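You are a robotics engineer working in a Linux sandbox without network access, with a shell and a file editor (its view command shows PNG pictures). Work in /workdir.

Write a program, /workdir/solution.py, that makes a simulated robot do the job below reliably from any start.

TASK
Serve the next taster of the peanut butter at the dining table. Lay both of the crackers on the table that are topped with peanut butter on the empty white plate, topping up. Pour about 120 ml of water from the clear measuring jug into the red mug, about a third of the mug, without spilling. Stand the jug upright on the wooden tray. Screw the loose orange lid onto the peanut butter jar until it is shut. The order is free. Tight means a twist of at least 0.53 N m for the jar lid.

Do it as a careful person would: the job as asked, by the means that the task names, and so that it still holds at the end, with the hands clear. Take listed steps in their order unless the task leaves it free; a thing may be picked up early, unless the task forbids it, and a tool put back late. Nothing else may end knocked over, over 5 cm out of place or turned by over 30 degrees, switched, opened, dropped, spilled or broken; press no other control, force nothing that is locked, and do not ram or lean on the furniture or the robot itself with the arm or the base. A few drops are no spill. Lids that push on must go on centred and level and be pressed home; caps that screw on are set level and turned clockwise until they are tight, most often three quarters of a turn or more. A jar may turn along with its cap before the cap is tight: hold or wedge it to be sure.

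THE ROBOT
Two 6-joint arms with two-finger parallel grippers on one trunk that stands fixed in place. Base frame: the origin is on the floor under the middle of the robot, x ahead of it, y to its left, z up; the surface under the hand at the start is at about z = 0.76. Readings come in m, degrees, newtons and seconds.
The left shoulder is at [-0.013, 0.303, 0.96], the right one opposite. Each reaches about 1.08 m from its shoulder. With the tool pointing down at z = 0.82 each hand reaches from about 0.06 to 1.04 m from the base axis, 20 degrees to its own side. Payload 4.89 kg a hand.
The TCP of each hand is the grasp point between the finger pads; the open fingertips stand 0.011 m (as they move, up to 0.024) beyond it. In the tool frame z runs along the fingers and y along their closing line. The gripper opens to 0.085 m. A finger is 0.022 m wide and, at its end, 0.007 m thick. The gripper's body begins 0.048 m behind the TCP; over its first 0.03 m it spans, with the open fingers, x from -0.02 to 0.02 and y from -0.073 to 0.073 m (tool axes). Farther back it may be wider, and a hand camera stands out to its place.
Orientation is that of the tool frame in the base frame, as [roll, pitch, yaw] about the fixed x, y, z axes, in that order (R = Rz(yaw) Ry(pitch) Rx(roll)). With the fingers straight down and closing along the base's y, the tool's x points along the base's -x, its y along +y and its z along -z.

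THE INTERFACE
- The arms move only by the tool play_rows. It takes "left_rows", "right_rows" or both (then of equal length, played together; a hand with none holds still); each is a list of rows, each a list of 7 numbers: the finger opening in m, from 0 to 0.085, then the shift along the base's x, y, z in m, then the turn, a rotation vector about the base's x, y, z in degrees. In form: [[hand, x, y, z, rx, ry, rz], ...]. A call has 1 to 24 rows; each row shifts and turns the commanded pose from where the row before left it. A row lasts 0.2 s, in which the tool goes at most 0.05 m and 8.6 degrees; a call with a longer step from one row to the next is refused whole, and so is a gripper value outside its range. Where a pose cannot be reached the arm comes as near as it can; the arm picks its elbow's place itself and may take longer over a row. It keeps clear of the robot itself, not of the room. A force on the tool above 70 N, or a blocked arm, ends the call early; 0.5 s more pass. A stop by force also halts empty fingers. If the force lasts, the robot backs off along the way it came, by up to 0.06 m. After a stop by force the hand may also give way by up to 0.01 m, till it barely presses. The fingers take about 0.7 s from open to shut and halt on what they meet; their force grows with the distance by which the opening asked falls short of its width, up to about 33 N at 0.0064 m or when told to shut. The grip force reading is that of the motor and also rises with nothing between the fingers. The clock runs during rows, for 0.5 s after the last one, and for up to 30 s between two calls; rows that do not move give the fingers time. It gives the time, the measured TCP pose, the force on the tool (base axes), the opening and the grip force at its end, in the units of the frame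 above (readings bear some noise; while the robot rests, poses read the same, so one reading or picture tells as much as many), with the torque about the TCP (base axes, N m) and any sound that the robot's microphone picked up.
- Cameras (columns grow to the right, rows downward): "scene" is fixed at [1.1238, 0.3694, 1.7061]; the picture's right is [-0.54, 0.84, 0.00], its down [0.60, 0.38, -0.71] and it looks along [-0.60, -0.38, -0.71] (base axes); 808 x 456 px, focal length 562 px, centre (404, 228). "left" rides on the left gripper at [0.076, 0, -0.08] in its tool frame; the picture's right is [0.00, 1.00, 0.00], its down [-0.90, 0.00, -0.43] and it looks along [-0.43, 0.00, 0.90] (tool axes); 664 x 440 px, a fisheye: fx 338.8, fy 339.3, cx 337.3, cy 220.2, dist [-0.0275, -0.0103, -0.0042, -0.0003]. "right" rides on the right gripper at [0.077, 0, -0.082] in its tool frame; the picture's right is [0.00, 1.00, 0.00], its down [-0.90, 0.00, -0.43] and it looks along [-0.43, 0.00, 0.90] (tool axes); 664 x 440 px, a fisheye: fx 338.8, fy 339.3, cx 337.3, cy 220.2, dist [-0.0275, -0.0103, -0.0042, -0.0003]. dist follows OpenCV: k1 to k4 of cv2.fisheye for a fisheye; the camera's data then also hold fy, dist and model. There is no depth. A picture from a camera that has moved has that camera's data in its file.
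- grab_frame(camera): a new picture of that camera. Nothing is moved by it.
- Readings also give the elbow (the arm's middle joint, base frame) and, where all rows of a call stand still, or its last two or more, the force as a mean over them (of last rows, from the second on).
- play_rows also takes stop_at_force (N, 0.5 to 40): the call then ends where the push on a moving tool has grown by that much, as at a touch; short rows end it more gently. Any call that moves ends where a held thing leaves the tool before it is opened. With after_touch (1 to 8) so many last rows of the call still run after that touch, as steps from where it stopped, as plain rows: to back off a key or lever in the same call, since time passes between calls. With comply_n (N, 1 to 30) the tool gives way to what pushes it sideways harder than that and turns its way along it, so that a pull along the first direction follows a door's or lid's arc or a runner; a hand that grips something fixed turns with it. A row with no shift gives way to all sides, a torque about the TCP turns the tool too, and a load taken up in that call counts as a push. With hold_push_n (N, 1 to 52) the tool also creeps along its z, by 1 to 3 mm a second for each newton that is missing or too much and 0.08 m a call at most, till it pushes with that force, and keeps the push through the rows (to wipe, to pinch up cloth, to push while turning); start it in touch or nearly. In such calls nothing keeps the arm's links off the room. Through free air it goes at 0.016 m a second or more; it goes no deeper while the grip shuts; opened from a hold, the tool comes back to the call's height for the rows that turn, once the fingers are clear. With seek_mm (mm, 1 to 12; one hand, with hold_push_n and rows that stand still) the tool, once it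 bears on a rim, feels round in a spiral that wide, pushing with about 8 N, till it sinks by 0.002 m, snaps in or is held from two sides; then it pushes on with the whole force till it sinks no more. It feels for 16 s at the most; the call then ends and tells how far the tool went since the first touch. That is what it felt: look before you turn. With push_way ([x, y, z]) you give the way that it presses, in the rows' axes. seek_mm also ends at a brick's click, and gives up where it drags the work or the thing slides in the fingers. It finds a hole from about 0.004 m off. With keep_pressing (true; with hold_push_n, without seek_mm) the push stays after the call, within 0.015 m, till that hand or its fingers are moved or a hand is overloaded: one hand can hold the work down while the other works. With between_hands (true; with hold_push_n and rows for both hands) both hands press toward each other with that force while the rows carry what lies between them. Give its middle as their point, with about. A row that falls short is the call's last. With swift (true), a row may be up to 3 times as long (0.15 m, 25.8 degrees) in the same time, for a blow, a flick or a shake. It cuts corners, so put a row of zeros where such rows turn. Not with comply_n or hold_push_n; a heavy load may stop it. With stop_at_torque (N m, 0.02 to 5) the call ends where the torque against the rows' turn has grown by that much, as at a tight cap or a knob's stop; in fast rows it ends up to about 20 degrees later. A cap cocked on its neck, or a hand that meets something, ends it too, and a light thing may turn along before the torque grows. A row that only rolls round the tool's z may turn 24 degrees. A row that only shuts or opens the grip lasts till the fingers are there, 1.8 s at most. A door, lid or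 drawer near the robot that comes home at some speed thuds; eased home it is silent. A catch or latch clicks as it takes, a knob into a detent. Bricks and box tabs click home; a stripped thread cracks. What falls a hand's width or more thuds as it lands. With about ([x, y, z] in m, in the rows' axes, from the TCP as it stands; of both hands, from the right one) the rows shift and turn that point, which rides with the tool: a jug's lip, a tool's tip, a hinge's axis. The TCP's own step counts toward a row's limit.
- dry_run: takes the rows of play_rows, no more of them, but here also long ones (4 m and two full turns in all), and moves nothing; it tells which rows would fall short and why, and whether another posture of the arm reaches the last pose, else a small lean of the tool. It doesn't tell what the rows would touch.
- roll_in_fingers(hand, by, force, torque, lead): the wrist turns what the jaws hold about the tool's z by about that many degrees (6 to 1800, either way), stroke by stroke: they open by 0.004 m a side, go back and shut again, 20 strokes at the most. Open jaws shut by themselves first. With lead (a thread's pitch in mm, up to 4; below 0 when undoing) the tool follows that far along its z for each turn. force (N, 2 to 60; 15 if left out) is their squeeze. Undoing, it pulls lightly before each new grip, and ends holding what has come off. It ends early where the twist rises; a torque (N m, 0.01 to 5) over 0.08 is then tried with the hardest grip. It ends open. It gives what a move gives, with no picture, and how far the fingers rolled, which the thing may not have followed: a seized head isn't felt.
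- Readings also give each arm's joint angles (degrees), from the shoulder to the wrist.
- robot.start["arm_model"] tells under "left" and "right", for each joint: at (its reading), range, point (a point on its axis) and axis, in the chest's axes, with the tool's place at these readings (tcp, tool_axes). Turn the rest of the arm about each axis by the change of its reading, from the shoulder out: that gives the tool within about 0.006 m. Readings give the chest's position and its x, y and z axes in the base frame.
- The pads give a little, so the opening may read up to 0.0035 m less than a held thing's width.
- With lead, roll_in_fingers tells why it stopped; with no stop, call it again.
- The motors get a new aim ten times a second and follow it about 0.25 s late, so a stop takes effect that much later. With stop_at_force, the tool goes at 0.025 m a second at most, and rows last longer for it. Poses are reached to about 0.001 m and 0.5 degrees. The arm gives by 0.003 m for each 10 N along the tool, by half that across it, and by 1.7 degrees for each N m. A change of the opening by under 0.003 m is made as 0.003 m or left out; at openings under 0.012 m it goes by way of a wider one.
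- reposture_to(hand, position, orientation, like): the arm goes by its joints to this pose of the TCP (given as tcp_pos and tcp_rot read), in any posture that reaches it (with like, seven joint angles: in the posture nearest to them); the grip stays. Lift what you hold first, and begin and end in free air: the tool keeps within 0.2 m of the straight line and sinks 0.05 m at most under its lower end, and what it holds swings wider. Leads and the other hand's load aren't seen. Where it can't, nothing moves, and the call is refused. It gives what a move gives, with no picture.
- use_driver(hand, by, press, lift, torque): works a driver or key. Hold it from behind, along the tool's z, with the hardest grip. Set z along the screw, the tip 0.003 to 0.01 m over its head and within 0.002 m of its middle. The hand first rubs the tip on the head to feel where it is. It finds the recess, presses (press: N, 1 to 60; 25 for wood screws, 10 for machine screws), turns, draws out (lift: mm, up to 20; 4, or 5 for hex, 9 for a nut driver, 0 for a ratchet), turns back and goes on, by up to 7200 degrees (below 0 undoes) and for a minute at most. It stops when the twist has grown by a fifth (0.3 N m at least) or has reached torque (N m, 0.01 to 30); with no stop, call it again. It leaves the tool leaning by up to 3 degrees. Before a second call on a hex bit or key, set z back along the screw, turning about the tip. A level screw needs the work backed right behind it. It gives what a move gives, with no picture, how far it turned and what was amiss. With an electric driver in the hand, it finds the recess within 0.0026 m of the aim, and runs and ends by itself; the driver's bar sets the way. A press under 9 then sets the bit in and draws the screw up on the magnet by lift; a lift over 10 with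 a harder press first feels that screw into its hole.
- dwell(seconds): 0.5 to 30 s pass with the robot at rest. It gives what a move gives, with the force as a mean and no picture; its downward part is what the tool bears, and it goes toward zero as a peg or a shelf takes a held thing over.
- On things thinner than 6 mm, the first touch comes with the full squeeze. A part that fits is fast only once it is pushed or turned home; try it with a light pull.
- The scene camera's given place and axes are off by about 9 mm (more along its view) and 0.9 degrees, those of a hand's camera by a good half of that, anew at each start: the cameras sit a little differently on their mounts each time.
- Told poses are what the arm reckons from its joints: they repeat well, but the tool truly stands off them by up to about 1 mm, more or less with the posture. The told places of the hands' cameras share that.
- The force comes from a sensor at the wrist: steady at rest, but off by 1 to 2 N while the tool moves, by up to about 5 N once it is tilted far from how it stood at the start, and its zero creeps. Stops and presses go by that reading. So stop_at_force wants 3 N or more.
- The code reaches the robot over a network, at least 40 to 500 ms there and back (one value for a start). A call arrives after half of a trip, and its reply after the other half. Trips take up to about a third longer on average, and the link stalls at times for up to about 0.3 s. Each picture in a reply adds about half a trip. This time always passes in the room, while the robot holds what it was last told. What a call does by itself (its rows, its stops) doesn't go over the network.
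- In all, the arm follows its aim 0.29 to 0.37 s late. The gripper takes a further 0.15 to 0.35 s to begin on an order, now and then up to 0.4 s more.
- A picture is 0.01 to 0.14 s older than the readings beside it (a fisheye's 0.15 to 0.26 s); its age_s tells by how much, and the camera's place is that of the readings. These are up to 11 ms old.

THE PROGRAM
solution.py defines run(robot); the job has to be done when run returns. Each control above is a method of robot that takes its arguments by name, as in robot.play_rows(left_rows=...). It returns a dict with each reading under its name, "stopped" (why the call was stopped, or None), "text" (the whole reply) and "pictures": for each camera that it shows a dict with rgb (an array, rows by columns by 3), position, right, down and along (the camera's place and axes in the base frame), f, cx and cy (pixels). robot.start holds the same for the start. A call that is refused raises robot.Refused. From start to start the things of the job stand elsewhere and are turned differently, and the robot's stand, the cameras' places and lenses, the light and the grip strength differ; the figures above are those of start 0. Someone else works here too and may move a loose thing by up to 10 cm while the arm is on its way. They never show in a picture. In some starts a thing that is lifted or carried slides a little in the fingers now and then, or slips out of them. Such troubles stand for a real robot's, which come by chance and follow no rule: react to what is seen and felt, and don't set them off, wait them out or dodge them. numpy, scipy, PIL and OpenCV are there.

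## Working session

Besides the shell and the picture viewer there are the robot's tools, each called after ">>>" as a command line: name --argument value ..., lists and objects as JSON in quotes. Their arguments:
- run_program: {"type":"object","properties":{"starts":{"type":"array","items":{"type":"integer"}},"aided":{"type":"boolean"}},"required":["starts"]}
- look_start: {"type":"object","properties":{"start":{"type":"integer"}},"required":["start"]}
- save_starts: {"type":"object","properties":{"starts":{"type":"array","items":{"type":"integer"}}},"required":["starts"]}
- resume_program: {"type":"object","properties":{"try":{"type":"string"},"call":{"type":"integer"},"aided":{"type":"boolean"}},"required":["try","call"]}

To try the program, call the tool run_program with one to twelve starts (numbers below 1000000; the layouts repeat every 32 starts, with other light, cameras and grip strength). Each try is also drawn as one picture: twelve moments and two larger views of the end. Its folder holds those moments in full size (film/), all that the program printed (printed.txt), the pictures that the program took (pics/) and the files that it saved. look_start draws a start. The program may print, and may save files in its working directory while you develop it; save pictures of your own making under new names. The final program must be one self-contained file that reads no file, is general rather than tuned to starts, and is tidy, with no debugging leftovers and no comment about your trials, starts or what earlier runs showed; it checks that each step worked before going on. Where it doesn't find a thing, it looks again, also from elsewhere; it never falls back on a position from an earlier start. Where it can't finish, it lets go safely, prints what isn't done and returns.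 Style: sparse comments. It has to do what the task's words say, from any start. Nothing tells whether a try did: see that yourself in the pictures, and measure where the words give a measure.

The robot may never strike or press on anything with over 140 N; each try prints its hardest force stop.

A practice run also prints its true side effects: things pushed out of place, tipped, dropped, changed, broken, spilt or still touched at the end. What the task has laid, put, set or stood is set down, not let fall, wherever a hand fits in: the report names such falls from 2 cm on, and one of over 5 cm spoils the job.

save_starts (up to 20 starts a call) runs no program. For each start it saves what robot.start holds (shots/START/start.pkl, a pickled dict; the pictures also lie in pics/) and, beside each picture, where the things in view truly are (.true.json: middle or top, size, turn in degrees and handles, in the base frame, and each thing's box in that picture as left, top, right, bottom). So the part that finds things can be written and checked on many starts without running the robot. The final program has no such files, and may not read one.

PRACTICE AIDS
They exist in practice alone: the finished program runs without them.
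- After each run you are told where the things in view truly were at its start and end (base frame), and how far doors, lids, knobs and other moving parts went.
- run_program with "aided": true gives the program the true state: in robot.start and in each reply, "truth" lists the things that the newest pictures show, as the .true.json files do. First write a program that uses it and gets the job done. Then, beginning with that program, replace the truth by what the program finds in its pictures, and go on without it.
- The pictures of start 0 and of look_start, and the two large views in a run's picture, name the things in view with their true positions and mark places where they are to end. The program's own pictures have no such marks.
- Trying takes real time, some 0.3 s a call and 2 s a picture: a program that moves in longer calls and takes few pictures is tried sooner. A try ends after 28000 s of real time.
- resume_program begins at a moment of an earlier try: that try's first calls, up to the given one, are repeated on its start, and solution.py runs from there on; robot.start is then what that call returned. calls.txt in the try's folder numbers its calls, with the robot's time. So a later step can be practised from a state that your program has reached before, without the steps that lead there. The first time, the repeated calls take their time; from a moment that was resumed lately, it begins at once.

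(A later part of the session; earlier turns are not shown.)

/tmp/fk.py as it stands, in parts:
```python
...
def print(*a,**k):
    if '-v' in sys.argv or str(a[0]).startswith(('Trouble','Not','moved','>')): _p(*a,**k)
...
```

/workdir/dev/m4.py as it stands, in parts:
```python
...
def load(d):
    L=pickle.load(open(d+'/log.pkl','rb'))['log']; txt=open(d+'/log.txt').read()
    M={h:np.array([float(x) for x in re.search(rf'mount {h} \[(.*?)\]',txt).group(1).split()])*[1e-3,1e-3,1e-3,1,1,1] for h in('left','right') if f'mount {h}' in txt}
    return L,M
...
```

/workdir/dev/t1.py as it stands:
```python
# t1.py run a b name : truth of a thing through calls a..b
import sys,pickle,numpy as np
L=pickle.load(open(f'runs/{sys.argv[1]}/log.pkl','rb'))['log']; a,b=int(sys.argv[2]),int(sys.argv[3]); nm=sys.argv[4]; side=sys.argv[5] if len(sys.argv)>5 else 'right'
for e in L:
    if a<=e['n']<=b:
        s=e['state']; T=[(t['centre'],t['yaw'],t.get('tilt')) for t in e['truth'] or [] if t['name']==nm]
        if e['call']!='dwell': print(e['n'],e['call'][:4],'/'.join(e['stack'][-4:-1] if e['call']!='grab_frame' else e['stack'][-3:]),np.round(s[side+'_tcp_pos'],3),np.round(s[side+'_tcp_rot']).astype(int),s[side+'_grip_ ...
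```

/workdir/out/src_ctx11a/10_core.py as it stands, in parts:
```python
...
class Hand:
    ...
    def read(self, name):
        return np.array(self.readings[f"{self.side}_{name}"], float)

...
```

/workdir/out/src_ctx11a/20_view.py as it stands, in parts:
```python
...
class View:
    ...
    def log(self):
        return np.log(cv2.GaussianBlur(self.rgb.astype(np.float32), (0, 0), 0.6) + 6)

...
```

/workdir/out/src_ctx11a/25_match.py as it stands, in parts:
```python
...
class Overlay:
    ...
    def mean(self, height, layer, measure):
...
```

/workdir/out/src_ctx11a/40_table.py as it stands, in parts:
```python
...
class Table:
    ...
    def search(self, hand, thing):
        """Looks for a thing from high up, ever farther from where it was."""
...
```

```bash
cd /workdir && sed -n '1,/took jug/p' runs/035_start12024/log.txt | cut -c1-150; echo; python3 dev/t1.py 035_start8019 255 281 'jar lid' left | cut -c1-170; python3 - <<'EOF'
import pickle,cv2,numpy as np
L=pickle.load(open('runs/035_start8019/log.pkl','rb'))['log']
ims=[cv2.imdecode(e['pic']['png'],1)[:,:,::-1] for e in L if e['n'] in(74,276)]
L=pickle.load(open('runs/035_start12024/log.pkl','rb'))['log']
ims+=[cv2.imdecode(e['pic']['png'],1)[:,:,::-1] for e in L if e['n'] in(59,63)]
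cv2.imwrite('out/a.png',np.vstack([np.hstack(ims[:2]),np.hstack(ims[2:])]))
EOF
```

```text
  19   33.4 mount right [ 3.8074 -1.2348 -6.2079 -0.3531  0.1075 -0.1087]
  39   73.7 mount left [ 0.6064 -0.7554 -0.3313 -0.1082  0.3356 -0.3189]
  39   73.7 seek cruet stand [ 0.6336 -0.7646] 0.54 err [ 4.6 -5.6]  BIG
  39   73.7 seek jug [ 0.2879 -0.3624] 0.5 err [-0.1 -0.6] -0.2
  39   73.7 seek red mug [0.3841 0.0546] 0.85 err [-1.9  0.7] 
  39   73.7 seek tray [0.3036 0.3394] 0.76 err [-0.4 -0.6] 0.2
  39   73.7 seek jar [ 0.8022 -0.1839] 0.69 err [ 1.2 -0.9] 
  39   73.7 seek lid [ 0.5982 -0.3064] 0.88 err [ 0.2 -0.4] 
  39   73.7 seek plate [ 0.6196 -0.1311] 0.63 err [-0.4 -1.1] 
  39   73.7 seek cracker [ 0.6048 -0.4846] 0.55 err [-1.2 -0.6] 0.3
  39   73.7 seek cracker [ 0.4931 -0.5276] 0.47 err [-1.9 -0.6] -0.4
  42   91.4 update jug [ 0.2868 -0.3607] off 0.0021 rating 0.45 err [-1.3  1.1] 0.5
  56  118.9 gauge jug 412.365 err [1.  0.3] -1.8
  59  126.7 update jug [ 0.2859 -0.3612] off 0.0031 rating 0.5 err [-2.1  0.6] 0.5
  67  149.8 Trouble: the right fingers met something
  74  168.1 update jug [ 0.2815 -0.3627] off 0.0047 rating 0.51 err [-1.9  0.7] 0.8
  84  195.6 took jug right yaw -134 lean 70 w 0.0096 h 0.1336

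255 play go/move/sweep [ 0.401 -0.048  1.142] [-180    0 -155] 0.0852 0.0  [([0.445, -0.14, 1.004], -155.0, 70)]
256 play hand_over/move/sweep [ 0.401 -0.046  1.041] [-110    0 -155] 0.0852 0.0  [([0.445, -0.14, 1.004], -155.0, 70)]
257 play hand_over/move/sweep [ 0.427 -0.102  1.02 ] [-110    0 -155] 0.0852 0.1  [([0.445, -0.14, 1.004], -155.0, 70)]
258 play approach/move/sweep [ 0.441 -0.132  1.007] [-110    0 -155] 0.0852 0.0  [([0.445, -0.14, 1.004], -155.0, 70)]
259 play fetch_lid/hand_over/grip [ 0.44  -0.132  1.008] [-110    0 -155] 0.0727 35.0  [([0.445, -0.14, 1.004], -155.0, 71)]
260 play hand_over/release/grip [ 0.44  -0.132  1.008] [-110    0 -155] 0.0727 34.7  [([0.445, -0.14, 1.005], -155.0, 71)]
261 play hand_over/move/sweep [ 0.44  -0.132  1.008] [-110    0 -155] 0.0727 34.7  [([0.445, -0.14, 1.005], -155.0, 71)]
262 play hand_over/move/sweep [ 0.417 -0.081  1.029] [-110    0 -155] 0.0727 35.3  [([0.422, -0.089, 1.025], -155.0, 71)]
263 play go/move/sweep [ 0.418 -0.03   1.014] [-145    0  180] 0.0727 35.0  [([0.419, -0.037, 1.006], 180.0, 36)]
264 play go/move/sweep [0.42  0.021 1.   ] [-180    0  155] 0.0727 35.0  [([0.421, 0.019, 0.99], 155.0, 1)]
265 play do/hold_jar/grip [0.42  0.021 1.   ] [-180    0  155] 0.0727 34.5  [([0.421, 0.02, 0.99], 155.0, 1)]
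266 play hold_jar/move/sweep [0.42  0.021 1.   ] [-180    0  155] 0.0727 34.5  [([0.421, 0.02, 0.99], 155.0, 1)]
268 grab do/hold_jar/look [0.42  0.021 1.   ] [-180    0  155] 0.0727 34.8  [([0.421, 0.02, 0.99], 155.0, 1)]
269 play hold_jar/move/sweep [0.42  0.021 1.   ] [-180    0  155] 0.0727 35.0  [([0.421, 0.02, 0.99], 155.0, 1)]
270 play approach/move/sweep [0.42  0.021 1.   ] [-180    0  155] 0.0727 34.5  [([0.421, 0.02, 0.99], 155.0, 1)]
271 play do/hold_jar/grip [0.42  0.021 1.   ] [-180    0  155] 0.0727 34.9  [([0.421, 0.02, 0.99], 155.0, 1)]
272 play go/move/sweep [ 0.472 -0.179  0.96 ] [180   0 150] 0.0727 34.5  [([0.472, -0.181, 0.95], 150.0, 1)]
274 grab do/seat_lid/look [ 0.472 -0.179  0.96 ] [180   0 150] 0.0727 35.0  [([0.472, -0.18, 0.95], 150.0, 1)]
276 grab g/check_hold/look [ 0.472 -0.179  0.96 ] [180   0 150] 0.0727 34.5  [([0.472, -0.18, 0.95], 150.0, 1)]
277 play seat_lid/move/sweep [ 0.42  -0.146  0.894] [-180    1  150] 0.0725 34.2  [([0.421, -0.148, 0.889], 150.0, 1)]
278 play seat_lid/move/sweep [ 0.42  -0.147  0.883] [180   2 150] 0.0725 33.7  [([0.421, -0.148, 0.879], 150.0, 1)]
279 play seat_lid/g/feel [ 0.42  -0.146  0.857] [180   1 150] 0.0725 34.1 stopped in row 10 (left h [([0.421, -0.148, 0.853], 150.0, 0)]
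280 play seat_lid/move/sweep [ 0.42  -0.147  0.893] [-180    1  150] 0.0725 34.4  [([0.42, -0.149, 0.888], 150.0, 0)]
281 play go/move/sweep [0.42  0.137 1.057] [180   0 165] 0.0725 34.3  [([0.421, 0.135, 1.053], 165.0, 1)]
```

View /workdir/out/a.png

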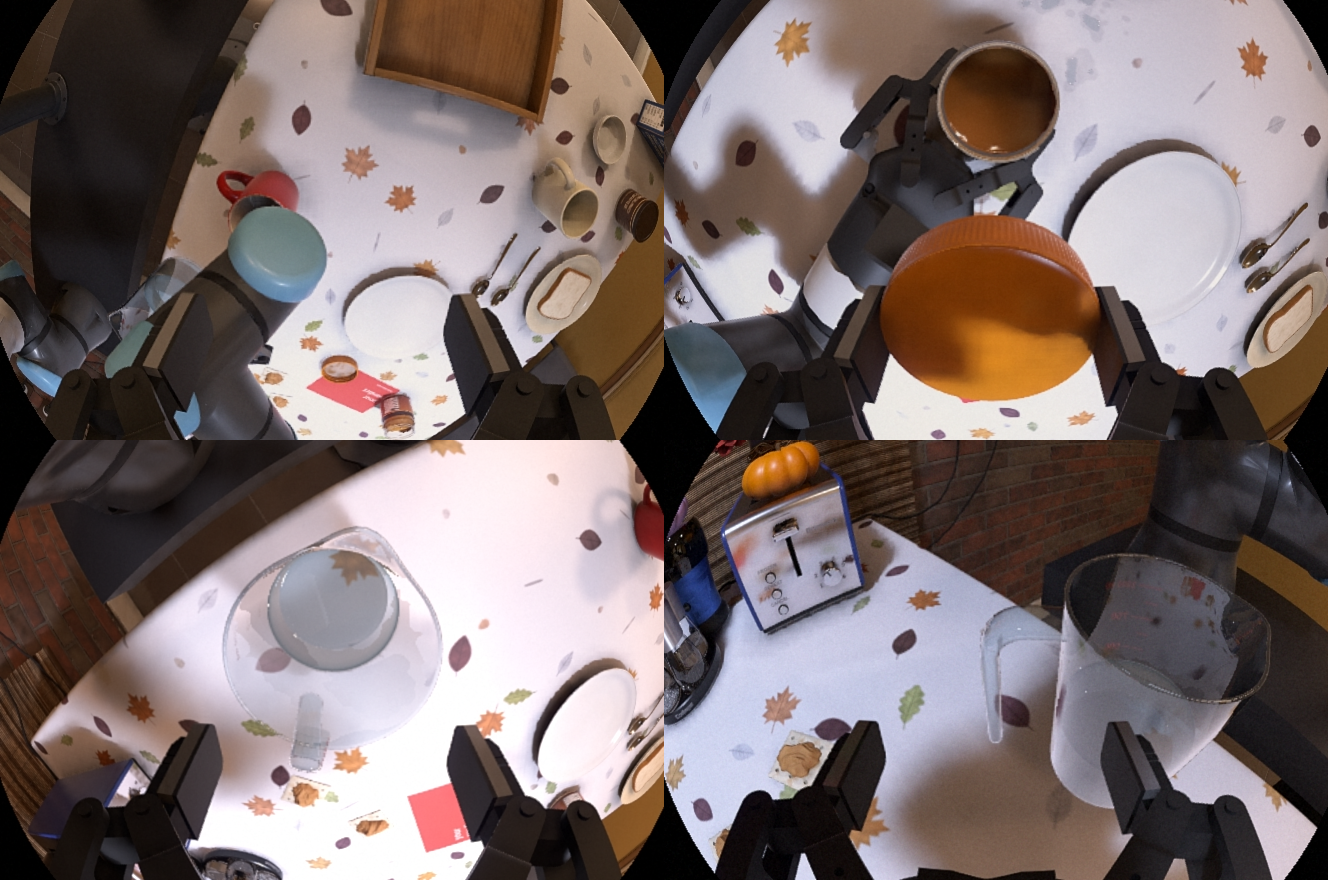

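```bash
cd /workdir && sed -n '/ 126 /,/served 113/p' runs/035_start8019/log.txt | cut -c1-90 | awk '{printf "%s | ", $0} END{print ""}' | tr -s ' '; python3 - <<'EOF'
import pickle,cv2,numpy as np
L=pickle.load(open('runs/035_start8019/log.pkl','rb'))['log']
P=[e for e in L if 'pic' in e and e['opt']['camera']=='left' and 126<=e['n']<=274]
print([e['n'] for e in P])
pick=[P[i] for i in np.linspace(0,len(P)-4,8).astype(int)]+[P[-1]]
ims=[]
for e in pick:
    im=cv2.imdecode(e['pic']['png'],1)[:,:,::-1].copy(); im=im[:330,110:610].copy(); cv2.putText(im,str(e['n']),(5,20),0,.7,(0,255,255),2); ims.append(im)
cv2.imwrite('out/a.png',np.vstack([np.hstack(ims[i:i+3]) for i in(0,3,6)]))
EOF
```

```text
 126 282.5 update red mug [0.3312 0.015 ] off 0.0025 rating 0.73 err [-0.4 1. ] | 134 293.8 hold jug right [ -1.4 -0. -12.1] [ 5.1 0.2 -1.9] | 140 302.8 level None tilt 55.2 | 143 306.4 level 35 tilt 56.4 | 146 309.8 level 42 tilt 56.6 | 149 313.2 level 39 tilt 57.1 | 152 316.7 level 65 tilt 58.3 | 155 320.1 level 72 tilt 58.3 | 158 323.5 level 78 tilt 58.3 | 161 326.9 level 77 tilt 59.0 | 164 330.3 level 90 tilt 59.0 | 167 333.6 level 93 tilt 59.6 | 170 336.9 level 98 tilt 59.9 | 173 340.3 level 106 tilt 60.5 | 176 343.7 level 112 tilt 60.5 | 179 347.0 level 114 tilt 60.5 | 182 350.3 level 119 tilt 60.4 | 187 361.7 level 113 tilt -0.0 | 187 361.7 served 113 az 105 | 
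[126, 129, 133, 137, 140, 143, 146, 149, 152, 155, 158, 161, 164, 167, 170, 173, 176, 179, 182, 187, 190, 196, 205, 274]
```

View /workdir/out/a.png

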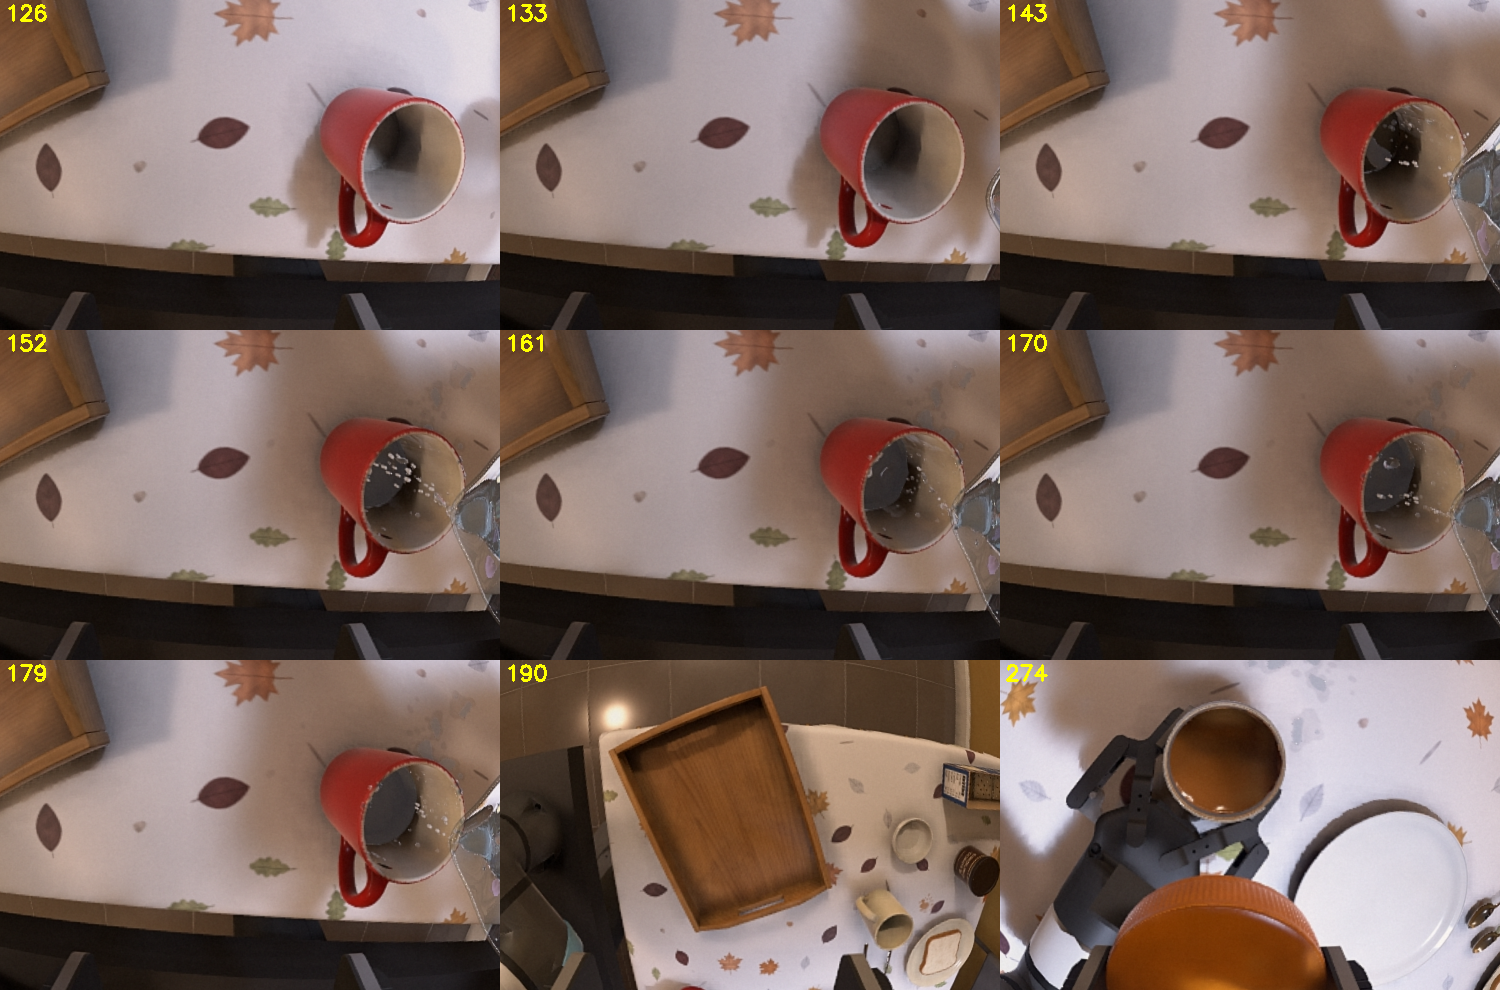

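```bash
cd /workdir && python3 - <<'EOF'
import pickle,cv2,numpy as np
L=pickle.load(open('runs/035_start8019/log.pkl','rb'))['log']
for e in L:
    if 118<=e['n']<=156 and e['call']!='dwell':
        t=[t for t in e['truth'] or [] if t['name']=='measuring jug']; s=e['state']
        if e['call']=='play_rows' or e['n'] in(133,): print(e['n'],e['stack'][-2],round(s['clock'],1),np.round(s['right_tcp_pos'],4),np.round(s['right_tcp_rot'],1),s['right_grip_width'],[{k:v for k,v in x.items() if k not in('name','box','size','handles')} for x in t])
P={e['n']:e for e in L if 'pic' in e}
ims=[]
for n in(140,143,146,149,152,155):
    im=cv2.imdecode(P[n]['pic']['png'],1)[:,:,::-1].copy(); im=cv2.resize(im[20:300,400:664],None,fx=1.9,fy=1.9,interpolation=cv2.INTER_CUBIC); cv2.putText(im,str(n),(5,20),0,.7,(0,255,255),2); ims.append(im)
cv2.imwrite('out/a.png',np.vstack([np.hstack(ims[i:i+3]) for i in(0,3)]))
EOF
ls dev | tr '\n' ' '
```

```text
118 sweep 263.5 [ 0.3954 -0.2352  0.8942] [173.4 -70.1 -88. ] 0.0108 [{'centre': [0.315, -0.226, 0.864], 'yaw': 1.0, 'tilt': 1, 'foot_top_z': [0.79, 0.938]}]
119 sweep 266.6 [ 0.3952 -0.2349  0.8941] [173.  -70.2 -87.6] 0.0108 [{'centre': [0.314, -0.226, 0.864], 'yaw': 1.0, 'tilt': 1, 'foot_top_z': [0.79, 0.938]}]
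122 sweep 272.4 [ 0.3969 -0.2343  0.909 ] [ 173.   -70.1 -122.8] 0.0108 [{'centre': [0.336, -0.18, 0.879], 'yaw': -35.0, 'tilt': 1, 'foot_top_z': [0.805, 0.953]}]
123 sweep 276.2 [ 0.3978 -0.2331  0.9248] [ 172.4  -70.1 -157.8] 0.0108 [{'centre': [0.38, -0.154, 0.895], 'yaw': -70.0, 'tilt': 1, 'foot_top_z': [0.821, 0.969]}]
124 sweep 281.1 [ 0.3977 -0.2332  0.9249] [ 173.3  -69.8 -158.6] 0.0108 [{'centre': [0.38, -0.154, 0.894], 'yaw': -70.0, 'tilt': 1, 'foot_top_z': [0.821, 0.968]}]
127 sweep 285.7 [ 0.3927 -0.2184  0.9455] [-159.6  -68.9  175.9] 0.0108 [{'centre': [0.376, -0.145, 0.902], 'yaw': -70.0, 'tilt': 9, 'foot_top_z': [0.816, 0.988]}]
131 sweep 292.4 [ 0.3752 -0.1517  0.98  ] [-112.9  -47.   135. ] 0.0108 [{'centre': [0.368, -0.111, 0.904], 'yaw': -69.0, 'tilt': 41, 'foot_top_z': [0.79, 1.018]}]
133 meter 293.8 [ 0.3752 -0.1517  0.9801] [-112.9  -47.   135. ] 0.0108 [{'centre': [0.368, -0.111, 0.904], 'yaw': -69.0, 'tilt': 41, 'foot_top_z': [0.79, 1.018]}]
135 sweep 297.8 [ 0.3567 -0.1286  0.9872] [-111.5  -36.9  130.2] 0.0108 [{'centre': [0.36, -0.099, 0.906], 'yaw': -76.0, 'tilt': 50, 'foot_top_z': [0.792, 1.019]}]
139 sweep 302.8 [ 0.3538 -0.1177  0.9987] [-109.6  -32.7  129.2] 0.0108 [{'centre': [0.359, -0.094, 0.915], 'yaw': -77.0, 'tilt': 55, 'foot_top_z': [0.802, 1.029]}]
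142 sweep 306.4 [ 0.3531 -0.1161  1.0001] [-108.9  -31.7  128.9] 0.0108 [{'centre': [0.359, -0.094, 0.917], 'yaw': -76.0, 'tilt': 56, 'foot_top_z': [0.803, 1.03]}]
145 sweep 309.8 [ 0.3528 -0.1164  1.0013] [-108.7  -31.6  128.8] 0.0108 [{'centre': [0.358, -0.095, 0.918], 'yaw': -76.0, 'tilt': 56, 'foot_top_z': [0.805, 1.031]}]
148 sweep 313.2 [ 0.3534 -0.1137  1.0026] [-108.4  -31.1  128.1] 0.0108 [{'centre': [0.359, -0.093, 0.919], 'yaw': -77.0, 'tilt': 56, 'foot_top_z': [0.806, 1.032]}]
151 sweep 316.7 [ 0.3514 -0.1131  1.0042] [-108.   -29.9  128.4] 0.0108 [{'centre': [0.358, -0.094, 0.92], 'yaw': -76.0, 'tilt': 58, 'foot_top_z': [0.807, 1.033]}]
154 sweep 320.1 [ 0.3529 -0.1124  1.0045] [-108.   -29.9  128.4] 0.0108 [{'centre': [0.36, -0.093, 0.92], 'yaw': -76.0, 'tilt': 58, 'foot_top_z': [0.807, 1.033]}]
all.sh c1.py c2.py c3.py c4.py c5.py c6.py c7.py c8.py c9.py collect.py data.py dead.py e1.py e10.py e11.py e12.py e13.py e2.py e3.py e4.py e5.py e6.py e7.py e8.py e9.py ed.py fake.py fake2.py fake3.py j1.py j2.py j3.py j4.py j5.py j6.py j7.py k1.py k2.py k3.py k4.py k5.py k6.py k7.py k8.py k9.py kin.py l1.py l10.py l11.py l2.py l3.py l4.py l5.py l6.py l7.py l8.py l9.py lib0.py lib1.py low.py m1.py m2.py m3.py m4.py m5.py map.py mont.py ms.py mv.py mv2.py mv3.py n1.py p1.py p2.py rec.py s1.py show.py t1.py t2.py tab.py tr.py vis0.py w1.py w2.py w3.py x1.py 
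```

View /workdir/out/a.png

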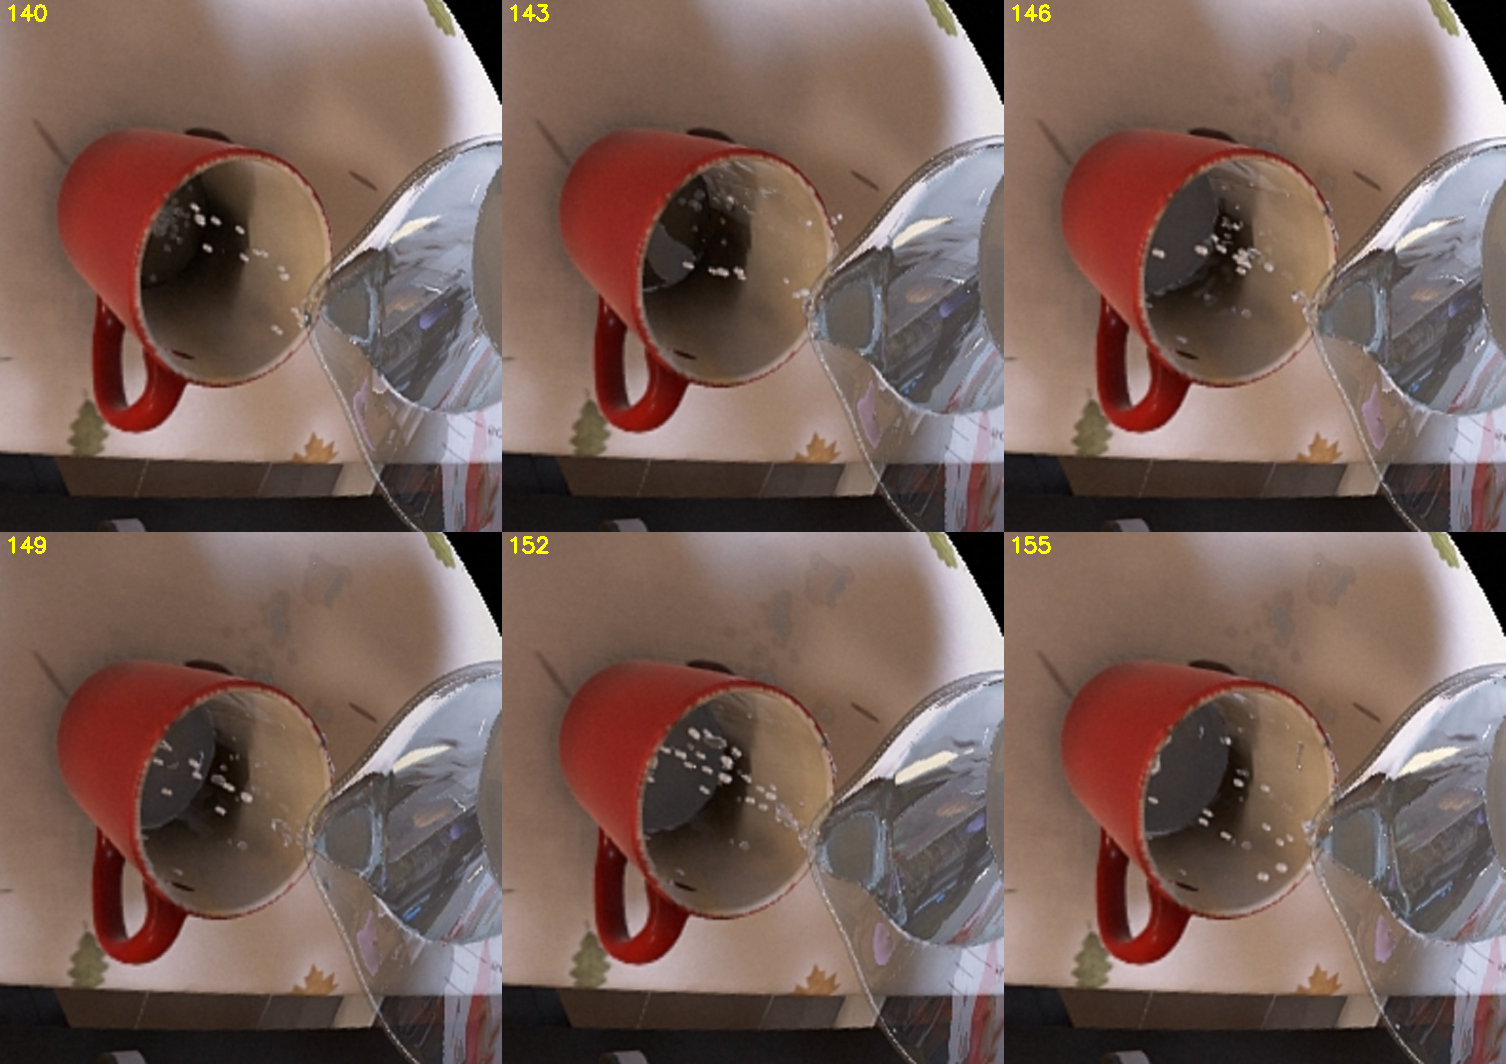

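```bash
cd /workdir && cat > dev/st1.py <<'EOF'
# stains: ratio of the watch view after the pour to the one before (same jug pose), around the mug
import sys,glob,pickle,cv2,numpy as np
ims=[]
for d in sorted(sum((glob.glob(f'runs/{r}_start*') for r in sys.argv[1:]),[])):
    L=pickle.load(open(d+'/log.pkl','rb'))['log']
    P=[e for e in L if 'pic' in e and e['opt']['camera']=='left' and e['stack'][-3:]==['pour','confirm','look'] or 'pic' in e and e['stack'][-2:]==['pour','look']]
    if len(P)<2: continue
    a,b=(cv2.GaussianBlur(cv2.imdecode(e['pic']['png'],1).astype(np.float32),(0,0),1.2).mean(2)+5 for e in P[-2:])
    r=np.log(b/a); r-=cv2.medianBlur(np.clip(r*100+128,0,255).astype(np.uint8),61)/100-1.28
    im=np.clip(128+r*700,0,255).astype(np.uint8); im=np.dstack([im]*3)//2+cv2.imdecode(P[-1]['pic']['png'],1)[:,:,::-1]//2
    im=cv2.resize(im[:370],None,fx=.56,fy=.56,interpolation=cv2.INTER_AREA); cv2.putText(im,d[5:],(5,15),0,.5,(0,255,255),1); ims.append(im)
while len(ims)%4: ims.append(ims[0]*0)
cv2.imwrite('out/a.png',np.vstack([np.hstack(ims[i:i+4]) for i in range(0,len(ims),4)]))
EOF
python3 dev/st1.py 033 035
```

```text
(no output)
```

View /workdir/out/a.png

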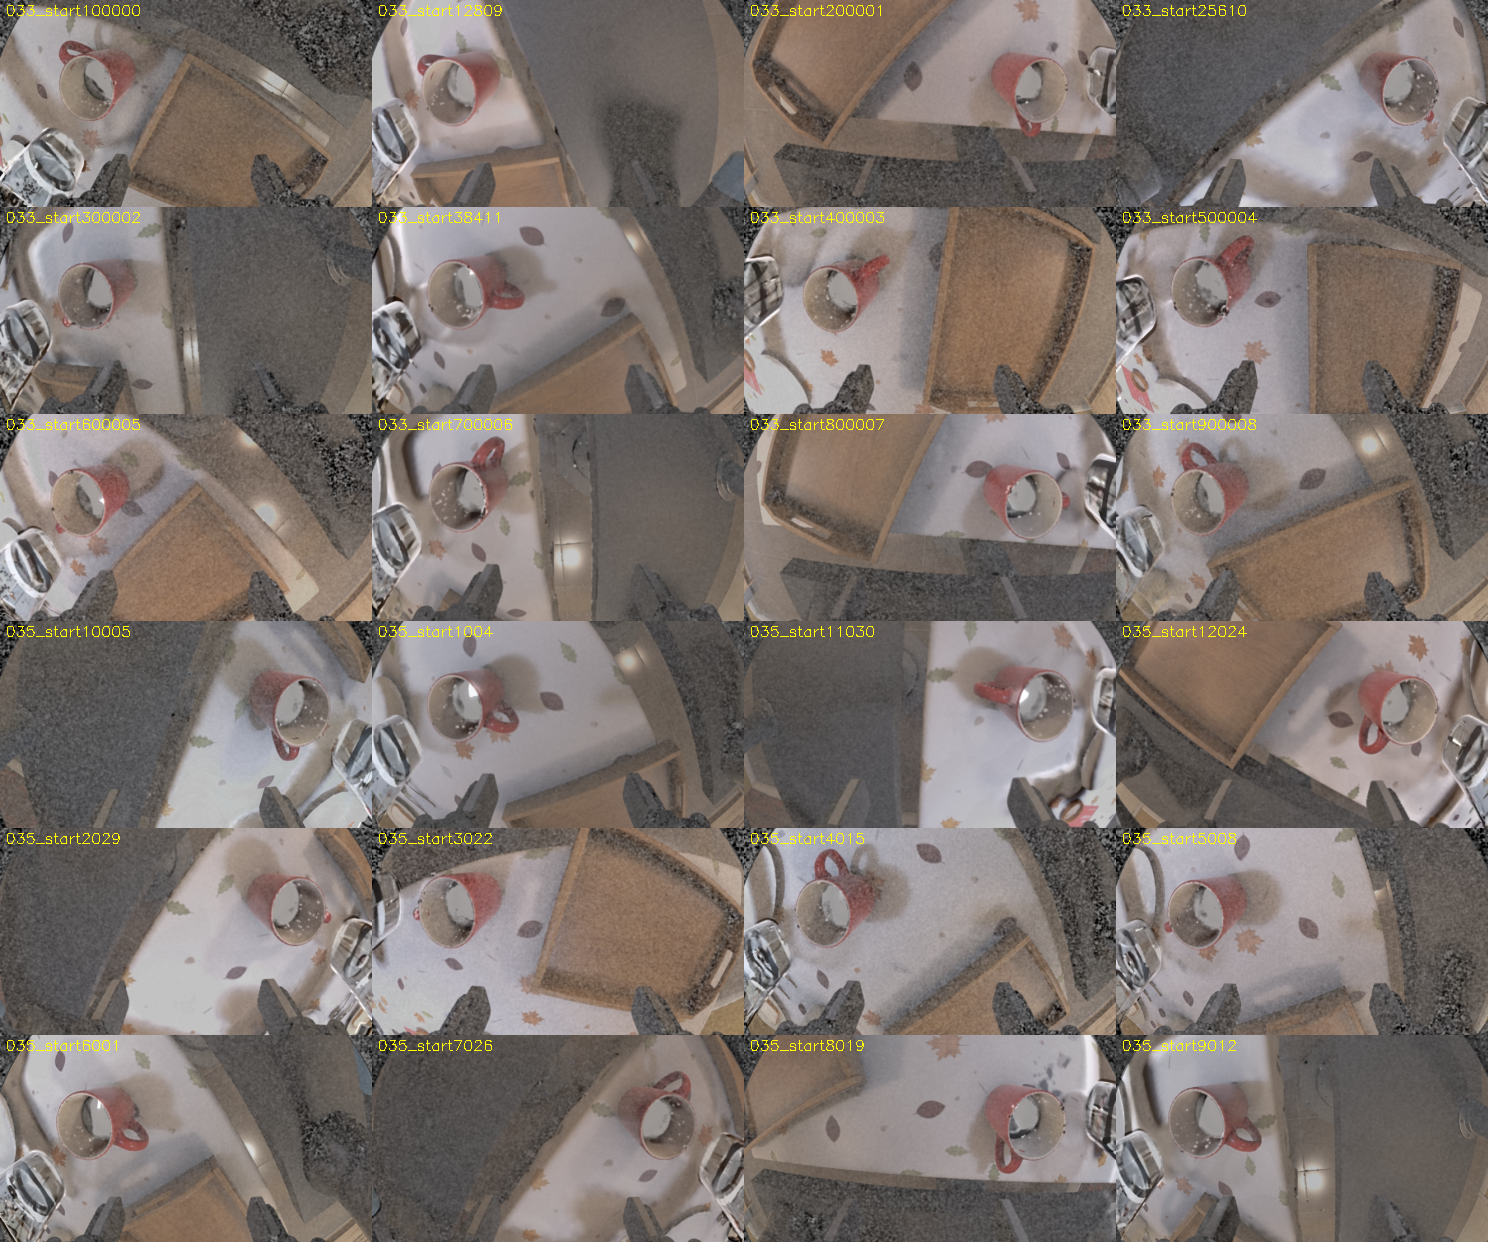

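```bash
cd /workdir && cat > dev/st2.py <<'EOF'
import sys,glob,pickle,re,numpy as np
from scipy.spatial.transform import Rotation as Ro
for d in sorted(sum((glob.glob(f'runs/{r}_start*') for r in sys.argv[1:]),[])):
    L=pickle.load(open(d+'/log.pkl','rb'))['log']; txt=open(d+'/log.txt').read()
    lv=re.findall(r'level (\S+) tilt (\S+)',txt); az=re.search(r'az (\d+)',txt).group(1)
    E=[e for e in L if e['call']=='play_rows' and 'meter' in e['stack']][3:]
    P=np.array([e['state']['right_tcp_pos'] for e in E]); q=np.array([e['state']['right_joint angles'] for e in E])
    tl=[[t['tilt'] for t in e['truth'] if t['name']=='measuring jug'] for e in E]
    A=np.column_stack([np.ones(len(P)),Ro.from_euler('xyz',[e['state']['right_tcp_rot'] for e in E],degrees=True).as_matrix()[:,2,1]])
    res=P-A@np.linalg.lstsq(A,P,rcond=None)[0]
    print(d[5:].ljust(16),az,'stock',re.search(r'gauge jug (\d+)',txt).group(1),'tilt0',lv[0][1],tl[0],'lv',*[a for a,b in lv[:5]],'n',len(lv),'jit',round(res.std()*1e3,1),'q',q[1].round().astype(int)[[0,1,3,4,5,6]],'holds',txt.count('hold jug'))
EOF
python3 dev/st2.py 033 035
```

```text
033_start100000  165 stock 401 tilt0 55.7 [55] lv 32 43 46 50 62 n 14 jit 0.5 q [ 35  30 132 240  67 119] holds 1
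033_start12809   180 stock 412 tilt0 55.2 [55] lv None None 26 43 51 n 16 jit 0.5 q [ 28  30 132 235  46 113] holds 0
033_start200001  105 stock 410 tilt0 55.4 [55] lv None 28 36 41 48 n 16 jit 0.4 q [33 47 58 27 88 56] holds 0
033_start25610   210 stock 410 tilt0 55.3 [55] lv None 28 91 37 37 n 19 jit 0.5 q [ 27  32 119 201  18  86] holds 0
033_start300002  195 stock 418 tilt0 55.1 [55] lv None None 28 34 57 n 16 jit 0.6 q [ 17  29 129 214  22  93] holds 2
033_start38411   165 stock 418 tilt0 54.9 [55] lv None 36 43 53 60 n 17 jit 0.5 q [ 23  38 114 229  49 116] holds 1
033_start400003  90 stock 416 tilt0 55.0 [55] lv None 39 49 47 49 n 15 jit 0.4 q [36 47 58 28 71 60] holds 0
033_start500004  105 stock 416 tilt0 55.4 [55] lv 48 58 34 38 43 n 18 jit 0.5 q [34 39 73 33 87 55] holds 0
033_start600005  165 stock 399 tilt0 55.8 [55] lv None None 37 51 64 n 15 jit 0.5 q [ 28  34 123 233  60 118] holds 0
033_start700006  195 stock 410 tilt0 55.4 [56] lv None 49 53 51 61 n 16 jit 0.4 q [ 13  30 128 215  21  93] holds 2
033_start800007  105 stock 404 tilt0 55.6 [56] lv None 36 47 53 58 n 16 jit 0.8 q [36 52 48 22 85 57] holds 2
033_start900008  165 stock 414 tilt0 55.2 [55] lv None 31 27 36 47 n 16 jit 0.6 q [ 32  42 102 222  64 119] holds 0
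035_start10005   180 stock 414 tilt0 55.2 [55] lv None 30 34 48 58 n 17 jit 0.5 q [ 34  36 118 228  52 115] holds 0
035_start1004    165 stock 416 tilt0 55.1 [55] lv None None 59 56 58 n 16 jit 0.4 q [ 14  34 121 228  47 113] holds 0
035_start11030   195 stock 406 tilt0 55.5 [56] lv 43 38 51 64 69 n 14 jit 0.4 q [ 18  34 120 211  19  93] holds 1
035_start12024   105 stock 412 tilt0 55.4 [55] lv None 34 38 48 58 n 15 jit 0.4 q [30 50 52 24 94 54] holds 1
035_start2029    195 stock 414 tilt0 55.2 [55] lv 33 62 55 48 48 n 15 jit 0.5 q [ 25  36 115 215  29 102] holds 0
035_start3022    75 stock 404 tilt0 55.8 [55] lv None None 39 50 58 n 17 jit 0.5 q [33 51 51 25 60 62] holds 0
035_start4015    165 stock 412 tilt0 55.4 [55] lv 34 33 39 53 63 n 16 jit 0.5 q [ 21  37 114 227  54 116] holds 0
035_start5008    180 stock 414 tilt0 55.4 [55] lv None 30 38 42 52 n 17 jit 0.5 q [  6  33 122 217  26 100] holds 0
035_start6001    180 stock 401 tilt0 55.4 [55] lv 48 38 53 50 60 n 15 jit 0.4 q [ 30  37 114 225  48 114] holds 0
035_start7026    195 stock 416 tilt0 55.1 [55] lv None None 34 44 53 n 16 jit 0.5 q [ 19  32 123 214  23  96] holds 0
035_start8019    105 stock 406 tilt0 55.2 [55] lv None 35 42 39 65 n 16 jit 0.5 q [28 35 77 38 91 57] holds 2
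035_start9012    195 stock 416 tilt0 55.1 [56] lv 33 40 49 67 77 n 14 jit 0.5 q [  9  28 131 206  14  82] holds 2
```

```bash
cd /workdir && cat > dev/j8.py <<'EOF'
import sys,glob,pickle,numpy as np
from scipy.spatial.transform import Rotation as Ro
for d in sorted(sum((glob.glob(f'runs/{r}_start*') for r in sys.argv[1:]),[])):
    L=pickle.load(open(d+'/log.pkl','rb'))['log']
    I=[i for i,e in enumerate(L) if 'take_jug' in e['stack'] and 'seize' in e['stack'] and e['call']=='play_rows'][:5]
    J=lambda e:[t for t in e['truth'] if t['name']=='measuring jug'][0]
    t0=J(L[I[0]]); a=np.radians(t0['yaw']); u=np.array([np.cos(a),np.sin(a),0]); out=[]
    def bar(t): a=np.radians(t['yaw']); return np.array(t['centre'])+.0815*np.array([np.cos(a),np.sin(a),0])
    for i in I[1:]:
        e=L[i]; s=e['state']; out.append(f"{(np.array(J(e)['centre'])-t0['centre'])@u*1e3:5.1f}/{J(e)['yaw']-t0['yaw']:2.0f}/{np.linalg.norm(s['right_force']):.1f}")
    s=L[I[3]]['state']; R=Ro.from_euler('xyz',s['right_tcp_rot'],degrees=True).as_matrix()
    print(d[5:].ljust(16),'r of tcp',round((np.array(s['right_tcp_pos'])-t0['centre'])@u*1e3+15,1),'side',int(np.sign(R[:,1]@u)),*out)
EOF
python3 dev/j8.py 031 033 035
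```

```text
031_start23      r of tcp 94.1 side 1   0.1/ 1/5.4   0.1/ 1/4.1  -2.3/ 3/6.4  -2.3/ 3/5.4
031_start26      r of tcp 98.7 side 1   0.0/ 0/3.4   0.0/ 0/3.1  -1.6/ 0/4.8   1.8/-2/2.2
031_start27      r of tcp 94.2 side 1   0.0/ 1/4.4   0.0/ 1/4.7  -2.9/ 2/4.3  -1.9/ 2/4.5
031_start28      r of tcp 96.0 side -1  -0.6/-1/3.9  -1.4/-1/3.7  -3.8/-3/3.7  -0.2/-1/4.1
031_start29      r of tcp 96.4 side -1   0.0/ 0/2.2   0.0/ 0/2.3  -1.9/-2/2.8   0.1/-2/3.4
031_start30      r of tcp 98.1 side 1   0.0/ 0/3.4   0.0/ 0/3.5  -1.2/ 2/4.2   2.0/ 0/3.7
031_start31      r of tcp 95.4 side 1  -0.8/ 0/3.9  -0.8/ 0/3.5  -3.6/ 2/3.6  -1.0/ 1/5.4
033_start100000  r of tcp 98.3 side 1   0.0/ 0/2.2   0.0/ 0/2.2  -1.8/ 2/2.3   1.9/ 0/1.1
033_start12809   r of tcp 97.0 side 1   0.0/ 0/1.0   0.0/ 0/1.1  -0.7/ 2/1.4   1.0/ 2/2.5
033_start200001  r of tcp 98.7 side -1   0.0/ 0/0.6   0.0/ 0/0.8  -0.7/-1/2.3   2.5/ 1/2.0
033_start25610   r of tcp 98.0 side 1   0.0/ 0/4.7   0.0/ 0/4.9  -1.4/ 2/5.8   1.0/ 1/5.2
033_start300002  r of tcp 96.3 side 1   0.0/ 0/4.2   0.0/ 0/4.3  -1.7/ 3/3.6   0.5/ 2/4.2
033_start38411   r of tcp 98.7 side 1   0.0/ 0/5.3   0.0/ 0/4.7  -0.3/ 2/5.9   2.3/ 0/5.8
033_start400003  r of tcp 94.7 side -1  -1.7/-1/2.6  -1.7/-1/3.7  -3.3/-2/3.7  -2.1/-2/4.8
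033_start500004  r of tcp 97.6 side -1   0.0/ 0/1.5   0.0/ 0/0.8  -1.1/-3/2.9   0.4/-2/1.4
033_start600005  r of tcp 95.6 side 1   0.2/ 0/5.4   0.2/ 0/5.3  -2.2/ 2/5.2  -1.2/ 2/5.4
033_start700006  r of tcp 93.8 side 1  -0.4/ 1/2.5  -0.4/ 1/1.9  -3.5/ 3/1.6  -2.6/ 3/4.0
033_start800007  r of tcp 96.7 side -1  -0.9/-1/2.3  -0.9/-1/1.2  -2.8/-1/2.1   0.4/ 0/1.4
033_start900008  r of tcp 95.7 side 1   0.1/ 1/3.1  -0.9/ 1/2.3  -2.8/ 2/2.2  -0.8/ 2/3.9
035_start10005   r of tcp 95.4 side 1   0.0/ 0/7.3   0.0/ 0/7.0  -2.0/ 2/7.3  -1.0/ 2/6.9
035_start1004    r of tcp 96.1 side 1   0.0/ 0/2.5   0.0/ 0/2.3  -1.9/ 2/3.6   0.2/ 2/4.6
035_start11030   r of tcp 98.0 side 1   0.0/ 0/1.7   0.0/ 0/1.6  -0.3/ 2/3.2   1.6/ 0/1.5
035_start12024   r of tcp 93.9 side -1  -0.8/-1/2.4  -0.8/-1/1.1  -2.3/-2/1.1  -2.3/-2/1.3
035_start2029    r of tcp 94.5 side 1  -0.6/ 1/6.2  -0.6/ 1/5.8  -3.3/ 2/6.0  -2.4/ 1/8.8
035_start3022    r of tcp 98.4 side -1   0.0/ 0/3.6   0.0/ 0/3.5  -1.0/-2/4.5   1.9/ 0/2.0
035_start4015    r of tcp 94.1 side 1  -0.9/ 1/2.8  -0.9/ 1/3.1  -2.6/ 3/3.2  -2.6/ 3/4.3
035_start5008    r of tcp 97.3 side 1   0.0/ 0/3.5   0.0/ 0/3.2  -1.2/ 2/3.3   0.3/ 2/4.7
035_start6001    r of tcp 96.8 side 1  -0.9/ 0/2.4  -0.9/ 0/2.7  -2.8/ 1/2.3  -0.6/ 0/4.1
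035_start7026    r of tcp 97.0 side 1   0.0/ 0/2.8   0.0/ 0/3.1  -1.5/ 2/3.8   1.0/ 2/1.2
035_start8019    r of tcp 98.7 side -1   0.0/ 0/3.6   0.0/ 0/3.8  -1.0/-1/3.4   1.9/ 0/5.0
035_start9012    r of tcp 99.6 side 1   0.0/ 0/3.1   0.0/ 0/3.2  -0.3/ 2/5.1   2.5/ 0/2.2
```

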